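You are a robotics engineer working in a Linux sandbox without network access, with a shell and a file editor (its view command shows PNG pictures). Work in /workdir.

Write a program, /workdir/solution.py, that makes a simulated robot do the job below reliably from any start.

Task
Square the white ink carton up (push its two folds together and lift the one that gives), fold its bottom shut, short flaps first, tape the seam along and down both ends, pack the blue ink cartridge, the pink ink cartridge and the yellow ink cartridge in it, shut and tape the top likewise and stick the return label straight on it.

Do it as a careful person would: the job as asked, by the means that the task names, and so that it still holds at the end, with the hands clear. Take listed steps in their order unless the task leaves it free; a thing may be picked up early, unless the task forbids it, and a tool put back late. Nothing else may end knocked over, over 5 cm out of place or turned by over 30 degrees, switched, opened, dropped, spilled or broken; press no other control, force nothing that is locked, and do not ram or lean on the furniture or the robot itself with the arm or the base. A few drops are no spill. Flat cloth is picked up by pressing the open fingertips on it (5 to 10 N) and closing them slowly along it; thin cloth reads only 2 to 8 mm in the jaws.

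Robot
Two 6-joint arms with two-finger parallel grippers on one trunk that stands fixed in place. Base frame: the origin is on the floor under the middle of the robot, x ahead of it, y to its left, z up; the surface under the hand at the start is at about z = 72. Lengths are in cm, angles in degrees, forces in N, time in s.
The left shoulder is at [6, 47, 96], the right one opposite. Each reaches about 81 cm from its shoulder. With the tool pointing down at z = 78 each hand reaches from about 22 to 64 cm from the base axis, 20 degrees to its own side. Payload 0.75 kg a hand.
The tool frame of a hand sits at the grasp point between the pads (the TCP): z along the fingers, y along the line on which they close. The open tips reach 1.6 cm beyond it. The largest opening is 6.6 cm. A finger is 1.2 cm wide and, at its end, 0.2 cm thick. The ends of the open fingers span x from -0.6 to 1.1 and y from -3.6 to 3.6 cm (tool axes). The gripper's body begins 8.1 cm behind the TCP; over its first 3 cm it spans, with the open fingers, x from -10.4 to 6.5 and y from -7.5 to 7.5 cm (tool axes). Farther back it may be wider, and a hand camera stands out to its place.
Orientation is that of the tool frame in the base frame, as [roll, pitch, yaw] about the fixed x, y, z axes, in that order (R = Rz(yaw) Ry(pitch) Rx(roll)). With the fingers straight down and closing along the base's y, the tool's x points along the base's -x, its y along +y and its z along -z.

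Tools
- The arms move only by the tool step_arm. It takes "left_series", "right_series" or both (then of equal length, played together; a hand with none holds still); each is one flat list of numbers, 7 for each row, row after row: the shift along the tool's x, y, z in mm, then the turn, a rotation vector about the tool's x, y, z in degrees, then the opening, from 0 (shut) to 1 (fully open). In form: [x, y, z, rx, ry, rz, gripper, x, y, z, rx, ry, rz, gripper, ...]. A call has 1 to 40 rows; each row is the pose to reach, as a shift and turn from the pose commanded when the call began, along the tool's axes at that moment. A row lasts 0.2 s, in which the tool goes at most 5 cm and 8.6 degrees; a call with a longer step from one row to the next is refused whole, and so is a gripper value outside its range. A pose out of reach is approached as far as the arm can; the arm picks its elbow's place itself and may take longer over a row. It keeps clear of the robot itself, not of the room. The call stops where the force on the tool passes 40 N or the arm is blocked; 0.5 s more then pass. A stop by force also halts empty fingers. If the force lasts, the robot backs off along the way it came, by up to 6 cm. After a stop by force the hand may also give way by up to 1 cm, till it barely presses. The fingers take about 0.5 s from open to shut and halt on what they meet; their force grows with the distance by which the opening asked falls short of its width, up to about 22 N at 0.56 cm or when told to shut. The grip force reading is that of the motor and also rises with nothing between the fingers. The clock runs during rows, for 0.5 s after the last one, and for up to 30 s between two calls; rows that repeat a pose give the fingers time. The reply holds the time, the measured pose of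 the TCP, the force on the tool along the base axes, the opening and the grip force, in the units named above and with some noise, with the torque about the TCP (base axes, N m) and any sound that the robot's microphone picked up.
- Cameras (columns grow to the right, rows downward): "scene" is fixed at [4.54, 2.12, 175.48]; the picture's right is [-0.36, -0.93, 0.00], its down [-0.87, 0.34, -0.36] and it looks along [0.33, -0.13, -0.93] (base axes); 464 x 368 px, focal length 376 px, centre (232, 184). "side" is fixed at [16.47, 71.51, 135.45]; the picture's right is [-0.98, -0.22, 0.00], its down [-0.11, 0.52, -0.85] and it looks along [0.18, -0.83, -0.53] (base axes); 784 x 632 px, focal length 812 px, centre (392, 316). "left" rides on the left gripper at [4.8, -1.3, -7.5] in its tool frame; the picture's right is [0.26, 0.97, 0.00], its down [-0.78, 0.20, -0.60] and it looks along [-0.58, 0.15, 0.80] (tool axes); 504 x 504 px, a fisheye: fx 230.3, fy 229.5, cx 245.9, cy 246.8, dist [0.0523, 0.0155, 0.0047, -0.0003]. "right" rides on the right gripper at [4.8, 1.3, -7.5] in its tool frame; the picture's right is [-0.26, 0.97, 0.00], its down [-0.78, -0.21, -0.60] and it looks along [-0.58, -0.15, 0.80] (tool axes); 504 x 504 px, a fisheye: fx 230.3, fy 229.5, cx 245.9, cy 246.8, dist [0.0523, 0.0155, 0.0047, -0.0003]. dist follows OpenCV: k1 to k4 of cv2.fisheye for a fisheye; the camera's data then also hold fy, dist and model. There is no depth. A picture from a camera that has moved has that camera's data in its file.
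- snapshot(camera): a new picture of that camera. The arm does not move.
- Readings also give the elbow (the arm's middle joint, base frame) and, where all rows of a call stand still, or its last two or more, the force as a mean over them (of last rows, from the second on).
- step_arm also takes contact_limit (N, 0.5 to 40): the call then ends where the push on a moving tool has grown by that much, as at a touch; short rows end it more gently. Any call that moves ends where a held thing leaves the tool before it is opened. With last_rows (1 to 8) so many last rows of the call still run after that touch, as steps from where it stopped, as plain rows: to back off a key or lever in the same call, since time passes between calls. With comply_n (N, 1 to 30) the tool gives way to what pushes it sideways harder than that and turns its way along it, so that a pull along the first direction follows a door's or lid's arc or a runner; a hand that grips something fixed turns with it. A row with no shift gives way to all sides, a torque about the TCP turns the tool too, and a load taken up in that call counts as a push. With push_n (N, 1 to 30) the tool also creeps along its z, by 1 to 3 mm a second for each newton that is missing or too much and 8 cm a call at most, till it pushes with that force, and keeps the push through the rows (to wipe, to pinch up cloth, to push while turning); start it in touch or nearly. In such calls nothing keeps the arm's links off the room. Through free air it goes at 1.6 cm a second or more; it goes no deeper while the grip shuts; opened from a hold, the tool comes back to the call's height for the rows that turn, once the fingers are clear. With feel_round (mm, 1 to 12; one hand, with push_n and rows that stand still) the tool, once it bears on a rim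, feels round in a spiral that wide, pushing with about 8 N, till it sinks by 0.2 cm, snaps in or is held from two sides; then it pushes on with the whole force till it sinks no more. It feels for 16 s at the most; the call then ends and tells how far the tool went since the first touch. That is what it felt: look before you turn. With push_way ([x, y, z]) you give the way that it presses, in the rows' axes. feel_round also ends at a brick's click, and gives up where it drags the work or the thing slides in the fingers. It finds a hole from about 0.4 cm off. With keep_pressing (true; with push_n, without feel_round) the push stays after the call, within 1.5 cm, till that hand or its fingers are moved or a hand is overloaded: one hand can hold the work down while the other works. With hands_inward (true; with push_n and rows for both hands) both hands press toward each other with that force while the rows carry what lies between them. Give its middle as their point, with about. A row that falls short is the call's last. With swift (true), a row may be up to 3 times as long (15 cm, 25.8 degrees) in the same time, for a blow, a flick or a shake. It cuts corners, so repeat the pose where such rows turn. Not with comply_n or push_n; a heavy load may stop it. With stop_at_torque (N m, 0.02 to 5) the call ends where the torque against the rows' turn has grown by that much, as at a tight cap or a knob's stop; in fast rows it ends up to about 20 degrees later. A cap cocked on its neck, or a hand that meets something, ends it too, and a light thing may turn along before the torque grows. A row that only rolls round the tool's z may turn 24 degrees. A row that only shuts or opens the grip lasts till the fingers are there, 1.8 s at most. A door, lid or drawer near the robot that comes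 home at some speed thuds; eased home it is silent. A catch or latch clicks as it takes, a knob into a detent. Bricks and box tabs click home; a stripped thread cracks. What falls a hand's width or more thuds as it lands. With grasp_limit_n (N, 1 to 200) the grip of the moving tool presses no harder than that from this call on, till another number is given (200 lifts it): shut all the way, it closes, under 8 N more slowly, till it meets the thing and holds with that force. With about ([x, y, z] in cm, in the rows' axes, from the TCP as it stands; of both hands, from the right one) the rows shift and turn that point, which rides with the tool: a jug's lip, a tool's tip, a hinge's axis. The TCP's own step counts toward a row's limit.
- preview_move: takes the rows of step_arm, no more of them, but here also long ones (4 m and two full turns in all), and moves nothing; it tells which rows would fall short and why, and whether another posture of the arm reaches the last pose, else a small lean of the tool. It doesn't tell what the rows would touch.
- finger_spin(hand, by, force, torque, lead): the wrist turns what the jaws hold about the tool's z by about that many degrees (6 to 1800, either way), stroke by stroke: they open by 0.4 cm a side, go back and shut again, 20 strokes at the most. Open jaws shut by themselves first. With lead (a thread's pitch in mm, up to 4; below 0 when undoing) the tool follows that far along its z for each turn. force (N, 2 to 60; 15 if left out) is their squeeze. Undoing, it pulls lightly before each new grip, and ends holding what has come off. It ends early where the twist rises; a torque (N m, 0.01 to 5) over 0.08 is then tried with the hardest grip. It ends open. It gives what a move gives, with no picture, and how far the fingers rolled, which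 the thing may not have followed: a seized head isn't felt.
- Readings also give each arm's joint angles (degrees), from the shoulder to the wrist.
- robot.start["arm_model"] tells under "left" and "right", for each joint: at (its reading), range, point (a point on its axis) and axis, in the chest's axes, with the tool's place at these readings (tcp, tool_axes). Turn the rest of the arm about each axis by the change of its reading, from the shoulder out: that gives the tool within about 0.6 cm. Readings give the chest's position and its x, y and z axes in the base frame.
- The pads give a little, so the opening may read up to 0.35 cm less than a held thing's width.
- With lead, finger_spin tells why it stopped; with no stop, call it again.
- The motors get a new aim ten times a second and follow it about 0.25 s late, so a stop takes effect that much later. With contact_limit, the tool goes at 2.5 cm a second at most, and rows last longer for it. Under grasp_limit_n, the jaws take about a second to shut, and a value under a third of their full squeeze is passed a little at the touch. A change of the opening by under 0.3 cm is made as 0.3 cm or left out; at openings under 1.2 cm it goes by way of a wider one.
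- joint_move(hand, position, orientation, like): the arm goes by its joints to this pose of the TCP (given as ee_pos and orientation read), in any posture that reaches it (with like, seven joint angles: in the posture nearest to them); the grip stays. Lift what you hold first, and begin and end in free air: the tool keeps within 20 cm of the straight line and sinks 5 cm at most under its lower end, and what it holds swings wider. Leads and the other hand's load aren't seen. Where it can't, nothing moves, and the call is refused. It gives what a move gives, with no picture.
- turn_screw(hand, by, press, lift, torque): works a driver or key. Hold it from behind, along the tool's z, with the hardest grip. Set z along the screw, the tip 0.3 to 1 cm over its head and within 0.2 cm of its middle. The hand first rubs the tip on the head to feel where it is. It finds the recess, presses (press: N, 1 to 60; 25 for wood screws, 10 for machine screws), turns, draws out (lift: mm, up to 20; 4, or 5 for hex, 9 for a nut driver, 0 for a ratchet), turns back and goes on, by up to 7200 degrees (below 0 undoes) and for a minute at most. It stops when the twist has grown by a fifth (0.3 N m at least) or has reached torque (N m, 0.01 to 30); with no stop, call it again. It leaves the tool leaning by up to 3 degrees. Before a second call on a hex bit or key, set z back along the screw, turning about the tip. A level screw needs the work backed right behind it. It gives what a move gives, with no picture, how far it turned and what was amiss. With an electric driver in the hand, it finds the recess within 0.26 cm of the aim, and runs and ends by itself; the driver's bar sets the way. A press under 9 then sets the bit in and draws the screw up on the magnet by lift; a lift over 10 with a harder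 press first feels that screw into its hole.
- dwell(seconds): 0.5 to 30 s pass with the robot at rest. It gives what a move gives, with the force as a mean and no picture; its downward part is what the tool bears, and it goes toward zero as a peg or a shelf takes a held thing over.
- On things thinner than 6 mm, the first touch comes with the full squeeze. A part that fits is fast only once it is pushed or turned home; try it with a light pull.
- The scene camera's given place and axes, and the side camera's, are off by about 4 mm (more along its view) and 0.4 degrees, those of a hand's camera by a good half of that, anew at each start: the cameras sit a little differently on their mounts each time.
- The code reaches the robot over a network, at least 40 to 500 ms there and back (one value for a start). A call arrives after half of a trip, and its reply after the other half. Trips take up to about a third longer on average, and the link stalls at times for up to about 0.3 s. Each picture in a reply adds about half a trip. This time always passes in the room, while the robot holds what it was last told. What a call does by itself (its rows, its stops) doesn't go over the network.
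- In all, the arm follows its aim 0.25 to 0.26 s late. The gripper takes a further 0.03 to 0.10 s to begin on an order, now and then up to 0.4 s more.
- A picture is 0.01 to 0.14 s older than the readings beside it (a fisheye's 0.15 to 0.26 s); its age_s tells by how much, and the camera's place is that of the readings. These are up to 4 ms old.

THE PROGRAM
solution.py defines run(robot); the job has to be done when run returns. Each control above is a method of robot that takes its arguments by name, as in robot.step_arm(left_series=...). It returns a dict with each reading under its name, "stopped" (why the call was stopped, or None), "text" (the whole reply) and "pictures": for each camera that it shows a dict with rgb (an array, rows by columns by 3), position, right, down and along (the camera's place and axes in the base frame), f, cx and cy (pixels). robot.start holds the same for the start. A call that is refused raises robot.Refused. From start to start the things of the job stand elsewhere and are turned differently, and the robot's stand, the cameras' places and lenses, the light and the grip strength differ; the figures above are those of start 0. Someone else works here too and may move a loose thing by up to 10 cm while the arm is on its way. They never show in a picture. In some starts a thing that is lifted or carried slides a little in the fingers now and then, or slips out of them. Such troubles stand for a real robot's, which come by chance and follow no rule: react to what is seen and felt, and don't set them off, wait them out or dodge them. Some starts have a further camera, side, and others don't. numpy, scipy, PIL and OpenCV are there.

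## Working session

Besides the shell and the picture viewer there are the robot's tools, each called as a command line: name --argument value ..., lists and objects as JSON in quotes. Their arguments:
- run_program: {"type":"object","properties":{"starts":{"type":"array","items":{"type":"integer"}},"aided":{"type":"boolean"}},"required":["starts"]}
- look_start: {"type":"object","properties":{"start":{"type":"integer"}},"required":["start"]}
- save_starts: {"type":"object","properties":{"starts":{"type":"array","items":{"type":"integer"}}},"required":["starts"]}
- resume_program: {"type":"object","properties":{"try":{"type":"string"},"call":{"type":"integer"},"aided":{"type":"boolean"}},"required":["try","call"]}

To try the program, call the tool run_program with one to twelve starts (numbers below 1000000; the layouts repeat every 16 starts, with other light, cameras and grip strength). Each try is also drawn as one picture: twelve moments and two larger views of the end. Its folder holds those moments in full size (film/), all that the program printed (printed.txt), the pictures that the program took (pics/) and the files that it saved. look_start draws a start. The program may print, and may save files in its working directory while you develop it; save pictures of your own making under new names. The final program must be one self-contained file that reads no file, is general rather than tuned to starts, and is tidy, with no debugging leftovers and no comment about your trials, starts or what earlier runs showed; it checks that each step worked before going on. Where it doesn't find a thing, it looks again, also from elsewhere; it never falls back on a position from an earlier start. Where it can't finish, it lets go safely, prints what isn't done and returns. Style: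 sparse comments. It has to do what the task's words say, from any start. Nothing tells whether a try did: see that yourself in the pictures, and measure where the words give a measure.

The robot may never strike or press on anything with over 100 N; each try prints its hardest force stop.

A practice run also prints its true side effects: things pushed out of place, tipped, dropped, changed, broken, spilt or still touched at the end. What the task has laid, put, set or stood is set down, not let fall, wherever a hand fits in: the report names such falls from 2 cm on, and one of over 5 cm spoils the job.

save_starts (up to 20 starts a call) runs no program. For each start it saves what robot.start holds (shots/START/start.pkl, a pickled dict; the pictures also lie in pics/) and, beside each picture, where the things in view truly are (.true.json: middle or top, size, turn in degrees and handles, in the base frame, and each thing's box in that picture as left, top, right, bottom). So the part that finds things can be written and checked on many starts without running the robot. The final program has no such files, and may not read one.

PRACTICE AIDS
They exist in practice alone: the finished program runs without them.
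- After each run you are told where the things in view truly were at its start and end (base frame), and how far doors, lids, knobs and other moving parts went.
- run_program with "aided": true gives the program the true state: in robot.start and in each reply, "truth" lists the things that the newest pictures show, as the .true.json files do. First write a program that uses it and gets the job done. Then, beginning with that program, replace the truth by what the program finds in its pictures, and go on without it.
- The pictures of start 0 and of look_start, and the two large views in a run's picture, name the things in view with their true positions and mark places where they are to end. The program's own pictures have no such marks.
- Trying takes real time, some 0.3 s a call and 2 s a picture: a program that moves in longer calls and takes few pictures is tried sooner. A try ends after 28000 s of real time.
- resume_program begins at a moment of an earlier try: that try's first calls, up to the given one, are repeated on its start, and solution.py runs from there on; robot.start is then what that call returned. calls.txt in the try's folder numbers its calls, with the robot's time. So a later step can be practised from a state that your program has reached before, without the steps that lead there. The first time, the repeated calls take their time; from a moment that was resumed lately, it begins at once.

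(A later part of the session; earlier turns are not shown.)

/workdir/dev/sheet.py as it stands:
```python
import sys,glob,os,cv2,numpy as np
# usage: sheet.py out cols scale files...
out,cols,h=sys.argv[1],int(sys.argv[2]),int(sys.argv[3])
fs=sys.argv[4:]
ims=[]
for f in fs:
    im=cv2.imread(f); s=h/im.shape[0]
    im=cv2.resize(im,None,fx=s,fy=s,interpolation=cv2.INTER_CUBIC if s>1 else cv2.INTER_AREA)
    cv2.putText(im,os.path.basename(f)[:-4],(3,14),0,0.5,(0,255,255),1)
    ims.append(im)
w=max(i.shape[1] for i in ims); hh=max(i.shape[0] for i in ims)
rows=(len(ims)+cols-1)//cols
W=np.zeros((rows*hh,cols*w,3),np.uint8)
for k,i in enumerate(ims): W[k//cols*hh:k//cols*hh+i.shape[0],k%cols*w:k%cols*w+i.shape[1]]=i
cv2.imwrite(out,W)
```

```bash
cd /workdir; cut -c1-210 runs/073_start0/out.txt | sed -n '13,$p' | head -90
```

```text
#### 1 square the carton up
find q0.95 carton 37.8,-0.1,0.2,1.3 | off -0.0,-0.0,0.1 
  choose squeeze [ 0 90] 5.0 | r strain 0.2 yellow cartridge@2 -0.5
  choose squeeze [ 0 46 90] 35.4 | l strain 0.7 platform@1 -2.3 chest@1 -6.1
  choose draw [ 0 14  0] 0.5
  choose draw [40  5  0] 0.3
confirm q0.94 carton 37.8,-0.1,0.2,1.3 err 0.0,-0.1,0.2,-0.7 | off 0.0,0.0,0.0 scene
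035drawn l 47.1,12.2,73.1 lag 0.4,0.8,-0.3 F -5,-0,6 | r 47.4,-17.8,73.2 lag 0.1,0.3,-0.1 F -5,-4,7 |  C=[48.0, 4.7, 72.2]/-90/0 LW=2
ck round 38 t 83 real 114
find q0.95 carton 48.3,4.7,0.0,1.2 | off -0.2,-0.3,0.0 
  choose squeeze [ 0 90] 0.2
  choose squeeze [ 0 47 90] 0.8
confirm q0.90 carton 48.4,4.7,-0.4,0.0 err 0.2,-0.1,-0.4,-2.0 | off 0.1,-0.0,-0.5 scene
045pinned l 36.5,4.2,72.5 lag 0.3,-0.0,-0.1 F -1,2,14 | r 45.6,-19.6,75.4 lag -0.1,0.0,-0.0 F 0,0,0 |  LW=2
050touch l 36.5,4.2,72.5 lag 0.3,-0.0,-0.1 F -2,1,12 | r 45.4,-18.1,73.3 lag 0.1,-0.1,0.0 F -4,-4,1 |  LW=2
052a24 l 36.6,4.3,72.5 lag 0.2,-0.1,-0.1 F -3,-1,11 | r 45.5,-17.1,78.7 lag -0.0,0.3,0.5 F -0,-4,-2 |  C=[48.7, 4.8, 72.2]/-91/1 fb=1 LW=22
055a95 l 36.7,4.3,72.5 lag 0.1,-0.1,-0.1 F -1,0,11 | r 45.6,-2.4,86.8 lag -0.2,0.2,0.2 F -4,-5,-1 |  C=[48.7, 4.9, 72.2]/-90/0 LW=96
ck round 59 t 133 real 188
find q0.89 carton 48.8,4.9,-0.2,44.3 | off 0.6,0.2,-0.3 
  choose stand [ 50  20 -90  10] 1.8
confirm q0.87 carton 48.8,4.9,-0.6,43.3 err 0.0,-0.1,-0.0,0.0 | off -0.1,-0.0,-0.4 scene
064astride l 30.0,52.1,107.6 lag -0.1,-0.1,0.4 F 0,-0,1 | r 39.8,-0.8,82.2 lag -0.1,0.4,0.5 F -1,-1,-0 |  C=[49.3, 4.8, 72.2]/-88/0 LW=43
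068pinched l 29.9,52.1,107.6 lag -0.1,-0.1,0.4 F 1,-0,-1 | r 40.7,-0.7,90.1 lag -0.1,0.3,0.5 F -1,-1,-1 |  C=[47.0, 4.4, 76.0]/-86/18 bb=-3 LW=47
071hang l 29.9,52.1,107.6 lag -0.1,-0.1,0.4 F 0,0,1 | r 47.4,-4.2,96.0 lag -0.0,0.0,-0.0 F 7,5,4 |  C=[39.9, 3.1, 85.1]/-79/83 bb=-6 bt=-1 ft=2 LW=25
074down l 29.9,52.1,107.6 lag -0.1,-0.1,0.4 F 0,-1,0 | r 47.5,-3.7,95.2 lag -0.1,-0.3,-2.2 F 6,6,15 |  C=[41.2, 3.8, 84.7]/-79/89 bb=1 bt=-5 ft=2 LW=17
ck round 77 t 174 real 247
find q0.79 carton 48.0,-2.4,93.0,35.2,-2,0,0,-0 err -2.7,-6.7,1.0,-54.8,nan,nan,nan,nan | off 6.0,2.6,-7.0 
  choose overbend [ 65 -10] 2.0
  !! 80 ["left hand out of reach, approached as far as the arm can: row 12 (row 12: the arm can't take that pose from this posture; short by 0.8 cm and 2.0 degrees)"]
confirm q0.79 carton 48.0,-2.4,93.0,35.2,-2,0,0,-0 err 0.4,-0.2,1.0,1.0,-1,-1,-1,nan | off 0.0,0.0,0.0 scene
083skew35 l 40.6,14.3,81.6 lag 3.0,-1.7,3.3 F -2,2,1 | r 52.5,-17.5,85.1 lag -0.1,0.0,-0.2 F -4,-1,-0 |  C=[41.5, 3.1, 84.7]/-90/90 bb=1 ft=1 lt=-1 LW=53 rb=1
085skew60 l 41.5,12.9,81.5 lag 2.8,-1.6,3.4 F 1,1,-1 | r 52.1,-16.2,85.1 lag -0.3,0.2,-0.2 F -3,-3,1 |  C=[41.6, 2.1, 84.6]/-98/90 bb=1 lt=-1 LW=72 rb=1
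087skew86 l 42.4,10.9,81.8 lag 2.8,-1.5,3.1 F -3,4,1 | r 51.2,-14.5,85.1 lag -0.2,0.2,-0.2 F -4,-3,0 |  C=[41.6, 0.7, 84.7]/-106/90 bb=1 lt=-1 LW=93 rb=1
089skew111 l 43.8,8.3,82.0 lag 2.3,-1.0,2.9 F -1,2,-1 | r 50.0,-12.4,85.1 lag -0.1,0.2,-0.2 F -6,-3,-0 |  C=[41.9, -1.0, 84.7]/-114/90 bb=1 lt=-1 LW=116 rb=1
091skew137 l 45.5,5.6,82.1 lag 1.9,-0.4,2.8 F 0,2,-3 | r 49.0,-10.5,85.0 lag -0.2,0.4,-0.1 F -2,-5,0 |  C=[42.5, -2.3, 84.8]/-122/91 lt=-1 LW=135 rb=1
093skew113 l 43.9,7.8,81.9 lag 2.3,-0.7,3.0 F 1,-1,-1 | r 49.8,-11.9,84.5 lag 0.0,-0.1,0.4 F 3,-0,-2 |  C=[41.9, -1.3, 84.7]/-116/90 bb=1 lt=-1 LW=119 rb=1
095skew86 l 42.5,10.5,81.6 lag 2.6,-1.1,3.3 F 3,-2,-1 | r 50.8,-14.2,84.6 lag 0.1,-0.1,0.3 F 5,1,-1 |  C=[41.4, 0.3, 84.6]/-108/90 bb=1 ft=1 lt=-1 LW=97 rb=1
ck round 97 t 223 real 315
find q0.77 carton 49.5,1.6,68.9,119.4,-4,-7,-3,-52 err 0.8,3.7,-3.1,29.4,nan,nan,nan,nan | off 1.5,4.0,-3.7 
  choose overbend [55 20] 38.4 | l strain 33.2 q [-23.  77.  11. -54. 102.  97.]..[-13.  77.  11. -53. 110. 103.] spare -6.5 leaflet@3 -0.1 | r strain 1.0
  !! limits left [-12.71 -30.    11.23 -53.83  85.     0.  ] [ 12.    77.44 112.     0.   105.97  99.84]
  !! 100 ['left hand out of reach, approached as far as the arm can: row 19 (row 19: joint 2 at its end (1 is at the shoulder); short by 1.0 cm and 2.0 degrees)']
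confirm q0.85 carton 49.0,-1.2,71.1,98.4,2,1,2,-52 err 0.1,-0.0,-0.9,1.2,2,1,1,nan | off -0.5,-2.8,2.2 scene
Again: the carton has moved.
  !! limits left [-11.44  68.82  11.23 -36.9   99.23  75.76] [-11.44  71.2   24.07 -35.1  109.07  83.11]
ck round 103 t 242 real 337
  !! limits left [-11.44 -30.    11.23 -36.9   85.     0.  ] [ 12.    70.13 112.     0.   109.07  75.76]
find q0.85 carton 49.0,-1.2,71.1,98.3,2,1,2,-52 err 0.3,0.9,-0.9,8.3,nan,nan,nan,nan | off 0.0,-0.0,-0.0 
  choose overbend [55 20] 48.9 | l strain 43.9 q [-24.  77.  11. -54. 105.  99.]..[-18.  78.  11. -53. 109. 102.] spare -10.0 leaflet@2 -0.1 | r strain 0.7
  !! limits left [-17.52 -30.    11.23 -53.23  85.     0.  ] [ 12.    77.5  112.     0.   108.83 102.14]
confirm q0.84 carton 49.0,-1.2,71.1,98.3,2,1,2,-52 err 0.1,-0.0,-0.9,1.1,2,1,1,nan | off 0.0,0.0,0.0 scene
  !! limits left [-22.17  70.33  11.23 -53.98 104.33  99.22] [-17.64  77.47  25.67 -50.8  108.28 109.81]
108skew98 l 49.1,11.9,82.8 lag 1.8,-1.2,1.9 F -2,1,-2 | r 39.6,-10.2,84.8 lag 0.1,0.1,0.1 F -4,-3,0 |  C=[41.4, 0.3, 84.6]/-108/90 ft=1 lt=-1 LW=97 rb=1
  !! limits left [-22.6   77.47  11.23 -53.98 105.11  99.22] [-22.17  77.47  11.23 -53.89 105.62  99.6 ]
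110skew91 l 49.0,11.8,82.8 lag 1.5,-1.3,1.9 F 0,-0,-1 | r 40.2,-10.0,84.7 lag 0.0,0.2,0.2 F -1,-3,2 |  C=[41.6, 0.7, 84.6]/-107/90 ft=1 lt=-1 LW=90 rb=1
  !! limits left [-23.05  77.46  11.23 -53.89 105.62  99.6 ] [-22.6   77.47  11.23 -53.79 106.2  100.04]
112skew85 l 48.6,11.8,83.1 lag 1.4,-1.5,1.6 F 6,-1,-1 | r 40.8,-9.9,84.6 lag -0.1,0.3,0.3 F -2,-2,0 |  C=[42.7, 1.0, 84.6]/-100/90 ft=1 lt=-1 LW=76 rb=1
  !! limits left [-23.52  77.46  11.23 -53.79 106.2  100.04] [-23.05  77.46  11.23 -53.66 106.87 100.56]
114skew79 l 47.9,11.5,82.7 lag 1.6,-1.4,2.0 F 4,-1,-1 | r 41.3,-9.5,84.7 lag 0.0,0.2,0.2 F -2,-2,-0 |  C=[43.7, 0.1, 84.6]/-92/90 ft=1 lt=-1 LW=70 rb=1
  !! limits left [-24.02  77.46  11.23 -53.66 106.87 100.56] [-23.52  77.46  11.23 -53.5  107.66 101.17]
116skew72 l 47.5,11.3,83.1 lag 1.5,-1.3,1.6 F 1,0,-1 | r 41.9,-9.2,84.4 lag 0.0,0.1,0.5 F 0,-1,-2 |  C=[43.5, 0.1, 84.6]/-87/90 ft=1 lt=-1 LW=65 rb=1
  !! limits left [-24.02  77.46  11.23 -53.71 106.62 100.37] [-23.35  77.46  11.23 -53.5  107.66 101.17]
118skew81 l 48.0,11.3,83.1 lag 1.7,-1.1,1.6 F 9,-3,-0 | r 41.1,-9.3,84.6 lag -0.0,-0.1,0.3 F 2,1,0 |  C=[43.3, 0.3, 84.6]/-87/90 ft=1 lt=-1 LW=64 rb=1
  !! limits left [-23.35  77.46  11.23 -53.92 105.44  99.47] [-22.46  77.47  11.23 -53.71 106.62 100.37]
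120skew94 l 48.8,11.7,83.0 lag 1.9,-1.1,1.7 F 10,-4,-2 | r 40.0,-9.8,84.5 lag 0.1,-0.1,0.4 F 1,2,-1 |  C=[43.3, 0.3, 84.6]/-87/90 ft=1 lt=-1 LW=64 rb=1
  !! limits left [-22.46  77.47  11.23 -53.92 105.44  99.47] [-18.57  77.5   11.23 -53.29 108.55 101.91]
ck round 122 t 277 real 383
  !! limits left [-18.57 -30.    11.23 -53.29  85.     0.  ] [ 12.    77.5  112.     0.   108.55 101.91]
find q0.81 carton 50.7,-2.1,90.0,72.5,4,3,-3,-52 err -0.3,-2.8,-3.0,-17.5,nan,nan,nan,nan | off 1.7,-0.9,16.1 
  choose overbend [ 55 -20] 20.4 | l strain 1.4 q [-41.  23. 102.  19. -39. -58.]..[-24.  32. 120.  85. -10. -17.] spare 18.2 | r strain 18.1 q [  10.   59.   11.   53.   81. -106.]..[  22.   77.   48.   56.  1
  !! 125 ["left hand out of reach, approached as far as the arm can: row 16 (row 16: the arm can't take that pose from this posture; short by 1.9 cm and 3.0 degrees)"]
confirm q0.79 carton 50.7,-2.1,90.0,72.5,4,3,-2,-52 err 0.3,0.6,-3.0,8.4,5,nan,-3,-53 | off 0.0,0.0,0.0 scene
128skew72 l 44.9,15.9,79.8 lag 0.1,-5.7,5.1 F -2,2,1 | r 56.8,-14.4,84.8 lag -0.4,0.0,0.1 F -4,-1,0 |  C=[43.2, 0.4, 84.6]/-87/90 bb=1 lt=-1 LW=69 rb=1
130skew92 l 46.7,14.4,80.2 lag -0.6,-5.4,4.7 F -3,2,1 | r 55.6,-13.2,84.9 lag -0.3,0.1,-0.0 F 3,0,0 |  C=[42.7, 0.8, 84.6]/-89/90 bb=1 lt=-1 LW=73 rb=1
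132skew112 l 48.6,13.0,80.4 lag -1.2,-5.3,4.5 F -3,4,1 | r 54.5,-12.1,84.7 lag -0.5,0.3,0.2 F -5,-3,-0 |  C=[42.3, -0.2, 84.7]/-95/90 bb=1 lb=2 lt=-1 LW=89 rb=1
134skew132 l 50.5,11.6,80.8 lag -1.6,-5.0,4.1 F -2,3,-0 | r 53.0,-11.0,84.9 lag -0.4,0.3,0.0 F 5,-0,1 |  C=[42.1, -2.0, 84.7]/-105/90 bb=1 lb=2 lt=-1 LW=109 rb=1
  !! limits right [  20.97   66.43   11.23   53.2    92.65 -103.6 ] [ 22.31  77.34  33.11  54.07 109.28 -98.82]
  !! 136 ['right hand out of reach, approached as far as the arm can: row 5 (row 5: joint 2 at its end (1 is at the shoulder); short by 0.3 cm and 3.0 degrees)']
136skew152 l 50.8,10.5,81.6 lag -0.8,-3.7,3.3 F -2,3,-0 | r 50.6,-11.6,84.7 lag -0.5,0.1,0.2 F -10,-5,1 |  C=[40.2, -3.0, 84.7]/-116/90 bb=1 lb=1 lt=-1 LW=116 rb=1
  !! limits right [  20.03   63.1    11.23   52.6    87.86 -105.2 ] [  22.15   77.33   39.82   54.53  108.36 -101.54]
  !! 138 ["left hand out of reach, approached as far as the arm can: row 1 (row 1: the arm can't take that pose from this posture; short by 0.5 cm and 2.0 degrees)"]
138skew121 l 50.4,9.4,82.0 lag -0.7,-2.5,2.9 F 1,-1,-1 | r 50.5,-11.6,84.0 lag 0.0,0.1,0.9 F 10,4,-2 |  C=[39.9, -4.0, 85.0]/-115/91 bb=1 lb=1 lt=-1 LW=120 rb=1
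  !! limits right [  17.04   59.58   22.06   52.6    81.63 -105.76] [  21.74   71.96   46.87   55.87  103.28 -104.27]
  !! 140 ["left hand out of reach, approached as far as the arm can: row 1 (row 1: the arm can't take that pose from this posture; short by 1.5 cm and 6.0 degrees)"]
140skew86 l 50.3,9.1,82.1 lag -1.1,-2.0,2.8 F 4,-2,-2 | r 51.1,-11.9,83.9 lag 0.1,0.2,1.0 F 14,5,-2 |  C=[40.0, -4.1, 85.0]/-115/91 bb=1 lb=1 lt=-1 LW=120 rb=1
  !! 142 ["left hand out of reach, approached as far as the arm can: row 1 (row 1: the arm can't take that pose from this posture; short by 2.1 cm and 6.0 degrees)"]
ck round 142 t 319 real 439
FAILED it does not work out
```

```bash
cd /workdir; R=runs/073_start0; python3 dev/sheet.py /tmp/a.png 3 440 $R/064astride_s*.png $R/068pinched_side.png $R/071hang_s*.png $R/083skew35_scene.png; grep -A14 "^#80$" $R/replies.txt | cut -c1-200 | grep -E "reach|left_j|left_ee"; grep -A14 "^#83$" $R/replies.txt | cut -c1-200 | grep -E "reach|left_j|left_ee"; cut -c1-200 runs/073_start9/out.txt | sed -n '22,$p' | grep -v "limits\|skew" | head -40
```

```text
left_ee_pos: [55.59, 43.46, 98.11]
left_joint angles: [4.5, 3.9, 0.0, 118.8, -32.1, 1.8, 7.6]
left hand out of reach, approached as far as the arm can: row 12 (row 12: the arm can't take that pose from this posture; short by 0.8 cm and 2.0 degrees)
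left_ee_pos: [40.71, 15.48, 83.08]
left_joint angles: [24.0, 29.8, 0.0, 115.1, 87.5, 47.5, -122.7]
find q0.95 carton 48.5,5.8,-3.0,5.5 | off -0.0,-0.2,0.0 
  choose squeeze [ 0 90] 0.4
  choose squeeze [ 0 47 90] 0.7
confirm q0.95 carton 48.5,5.8,-3.1,5.3 err -0.6,0.1,-0.3,3.3 | off 0.0,-0.0,-0.1 scene
  !! 44 ["left hand out of reach, approached as far as the arm can: row 4 (row 4: the arm would meet the robot's body; short by 0.4 cm and 0.0 degrees)"]
  !! 45 ["left hand out of reach, approached as far as the arm can: row 3 (row 3: the arm would meet the robot's body; short by 0.9 cm and 1.0 degrees)"]
045pinned l 34.9,6.2,72.6 lag 0.1,-0.2,0.1 F -2,3,3 | r 44.5,-18.2,75.3 lag -0.0,0.0,-0.0 F 1,1,0 |  C=[49.1, 5.7, 72.2]/-93/0 LW=2
050touch l 34.9,6.2,72.5 lag 0.1,-0.2,0.2 F 0,2,2 | r 44.3,-16.8,73.5 lag 0.1,-0.1,-0.1 F -2,-2,1 |  C=[49.2, 5.8, 72.2]/-93/0 LW=2
052a24 l 34.9,6.2,72.5 lag 0.1,-0.2,0.2 F -1,0,2 | r 44.3,-15.5,78.8 lag 0.2,-0.1,0.4 F 1,1,-1 |  C=[49.3, 6.2, 72.2]/-94/0 LW=2
055a95 l 34.9,6.3,72.3 lag 0.1,-0.3,0.3 F -0,2,1 | r 45.2,-0.9,86.9 lag 0.1,-0.0,0.1 F -0,0,-0 |  C=[49.3, 6.2, 72.2]/-94/0 LW=2
ck round 59 t 127 real 163
find q0.95 carton 48.6,6.3,-3.7,5.9 | off 0.1,0.5,-0.7 
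  choose squeeze [ 0 90] 0.3
  choose squeeze [ 0 47 90] 0.6
confirm q0.95 carton 48.6,6.3,-3.8,5.4 err -0.7,0.1,-0.3,3.4 | off 0.0,0.0,-0.1 scene
066pinned l 36.9,6.5,72.4 lag 0.2,0.1,0.1 F -4,4,15 | r 44.2,-17.8,75.4 lag -0.0,0.0,0.0 F 1,0,0 |  C=[49.4, 6.1, 72.2]/-94/0 LW=2
071touch l 36.9,6.5,72.4 lag 0.2,0.1,0.1 F -3,3,11 | r 44.3,-16.4,73.5 lag 0.0,0.0,-0.1 F -3,-4,0 |  C=[49.4, 6.2, 72.2]/-94/0 LW=2
073a24 l 37.0,6.5,72.4 lag 0.1,0.1,0.0 F -2,2,10 | r 44.5,-15.5,78.3 lag -0.1,0.5,0.8 F 3,-3,-2 |  C=[49.5, 6.3, 72.2]/-93/0 LW=20
076a95 l 37.1,6.5,72.4 lag 0.1,0.0,0.0 F -2,2,10 | r 45.4,-0.5,86.7 lag -0.1,0.2,0.3 F -2,-5,-1 |  C=[49.5, 6.5, 72.2]/-93/0 LW=96
ck round 80 t 177 real 236
find q0.96 carton 49.0,6.7,-2.2,42.6 | off 0.5,0.4,1.5 
  choose stand [ 50  20 -90  10] 2.1
confirm q0.96 carton 49.1,6.7,-2.1,42.2 err -0.4,0.2,0.8,-1.1 | off 0.1,0.0,0.1 scene
085astride l 30.5,52.4,107.7 lag -0.6,-0.3,0.3 F 1,-1,0 | r 39.9,1.5,82.2 lag -0.1,0.0,0.1 F -1,1,0 |  C=[50.1, 6.4, 72.2]/-91/0 LW=43
089pinched l 30.5,52.4,107.7 lag -0.6,-0.3,0.3 F 1,0,0 | r 40.8,1.4,89.9 lag -0.2,0.1,0.4 F 2,1,-3 |  C=[48.0, 6.0, 75.8]/-89/17 bb=-4 ft=2 LW=46
092hang l 30.5,52.4,107.8 lag -0.6,-0.3,0.3 F 0,0,0 | r 47.3,-3.7,96.5 lag 0.0,-0.0,0.0 F 6,6,6 |  C=[38.5, 1.6, 85.3]/-79/84 bb=-5 bt=-1 ft=2 LW=34
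095down l 30.5,52.4,107.8 lag -0.6,-0.3,0.3 F 0,-0,-0 | r 47.6,-3.5,95.4 lag -0.2,-0.5,-2.4 F 7,6,14 |  C=[36.7, -1.1, 84.7]/-79/90 bb=1 LW=44
ck round 98 t 218 real 294
find q0.91 carton 42.5,-5.2,101.0,44.4,4,4,-2,-3 err -1.7,-5.6,-0.0,-45.6,nan,nan,-2,nan | off 0.5,-0.2,1.0 
  choose overbend [ 65 -10] 1.9
  !! 101 ["left hand out of reach, approached as far as the arm can: row 13 (row 13: the arm can't take that pose from this posture; short by 2.0 cm and 4.0 degrees)"]
confirm q0.91 carton 42.5,-5.2,100.9,44.5,4,4,-3,-3 err -0.4,0.4,-0.1,0.8,4,4,-3,nan | off 0.0,0.0,-0.0 scene
  !! 103 ["left hand out of reach, approached as far as the arm can: row 2 (row 2: the arm can't take that pose from this posture; short by 0.3 cm and 1.0 degrees)"]
ck round 118 t 264 real 352
find q0.88 carton 53.8,-3.3,134.7,57.0,3,4,1,-3 err 1.7,-3.7,-0.3,-33.0,nan,nan,nan,nan | off 11.3,1.9,50.4 
  choose overbend [ 55 -20] 94.6 | l strain 0.6 | r strain 89.7 q [  16.   78.   11.   38.  117. -131.]..[  26.   78.   11.   50.  135. -110.] spare -22.7 leaflet@0 -0.1
  !! 121 ['right hand out of reach, approached as far as the arm can: row 26 (row 26: joint 2 at its end (1 is at the shoulder); short by 1.7 cm and 5.0 degrees)']
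confirm q0.86 carton 53.7,-3.2,134.5,57.0,3,6,1,-3 err -0.6,0.3,-0.5,0.6,3,5,1,-3 | off -0.1,0.1,-0.1 scene
  !! 123 ['right hand out of reach, approached as far as the arm can: row 8 (row 8: joint 2 at its end (1 is at the shoulder); short by 0.7 cm and 1.0 degrees)']
  !! 129 ['right hand out of reach, approached as far as the arm can: row 1 (row 1: joint 2 at its end (1 is at the shoulder); short by 0.5 cm and 3.0 degrees)']
```

View /tmp/a.png

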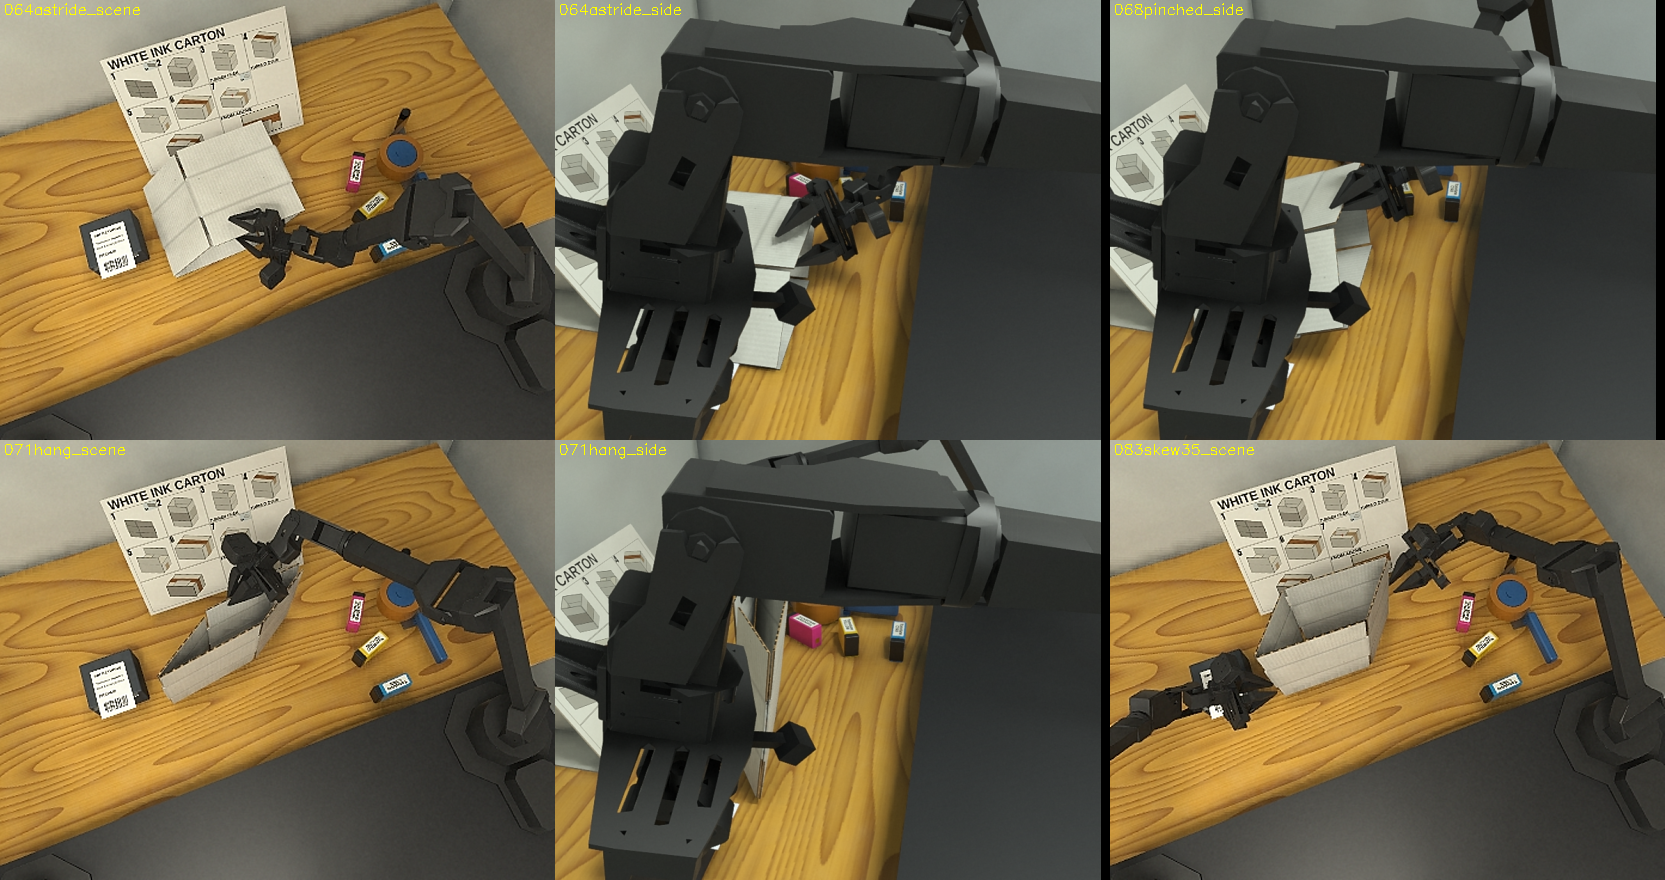

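```bash
cd /workdir; ls; ls dev; wc -l dev/*.py | tail -70
```

```text
__pycache__
dev
pics
runs
shots
solution.py
start0
v
a1.py
a2.py
a3.py
a4.py
a5.py
a6.py
a7.py
a8.py
a9.py
base0.py
calib.py
crop.py
dbg.py
e1.py
e10.py
e11.py
e12.py
e13.py
e14.py
e15.py
e16.py
e17.py
e18.py
e19.py
e2.py
e20.py
e21.py
e22.py
e23.py
e24.py
e25.py
e26.py
e27.py
e28.py
e29.py
e3.py
e30.py
e31.py
e32.py
e33.py
e34.py
e35.py
e36.py
e37.py
e38.py
e39.py
e3b.py
e4.py
e40.py
e41.py
e42.py
e43.py
e44.py
e45.py
e46.py
e47.py
e5.py
e6.py
e7.py
e8.py
e9.py
env.py
explain.py
find.py
find0.py
go.sh
ik.py
job.py
job_mid.py
job_old.py
last.sh
lib.py
o.sh
ov.py
rig.py
rig0.py
rig1.py
see.py
sheet.py
things.py
truth.py
view.py
   121 dev/calib.py
     8 dev/crop.py
   111 dev/dbg.py
    18 dev/e1.py
    23 dev/e10.py
     5 dev/e11.py
    20 dev/e12.py
    24 dev/e13.py
    22 dev/e14.py
    23 dev/e15.py
    30 dev/e16.py
     8 dev/e17.py
    25 dev/e18.py
    63 dev/e19.py
    21 dev/e2.py
    27 dev/e20.py
    21 dev/e21.py
    24 dev/e22.py
    25 dev/e23.py
    23 dev/e24.py
    42 dev/e25.py
    46 dev/e26.py
    34 dev/e27.py
    41 dev/e28.py
    23 dev/e29.py
    21 dev/e3.py
    22 dev/e30.py
    39 dev/e31.py
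    67 dev/e32.py
    66 dev/e33.py
    35 dev/e34.py
    32 dev/e35.py
    48 dev/e36.py
    16 dev/e37.py
    15 dev/e38.py
    14 dev/e39.py
    12 dev/e3b.py
    13 dev/e4.py
     9 dev/e40.py
    14 dev/e41.py
    17 dev/e42.py
    44 dev/e43.py
    51 dev/e44.py
     2 dev/e45.py
     3 dev/e46.py
    17 dev/e47.py
    18 dev/e5.py
    16 dev/e6.py
    17 dev/e7.py
    32 dev/e8.py
    16 dev/e9.py
    68 dev/env.py
    16 dev/explain.py
   123 dev/find.py
    88 dev/find0.py
     7 dev/ik.py
   644 dev/job.py
   611 dev/job_mid.py
   372 dev/job_old.py
   169 dev/lib.py
    21 dev/ov.py
   336 dev/rig.py
   159 dev/rig0.py
   292 dev/rig1.py
    94 dev/see.py
    15 dev/sheet.py
   252 dev/things.py
    30 dev/truth.py
    19 dev/view.py
  5058 total
```

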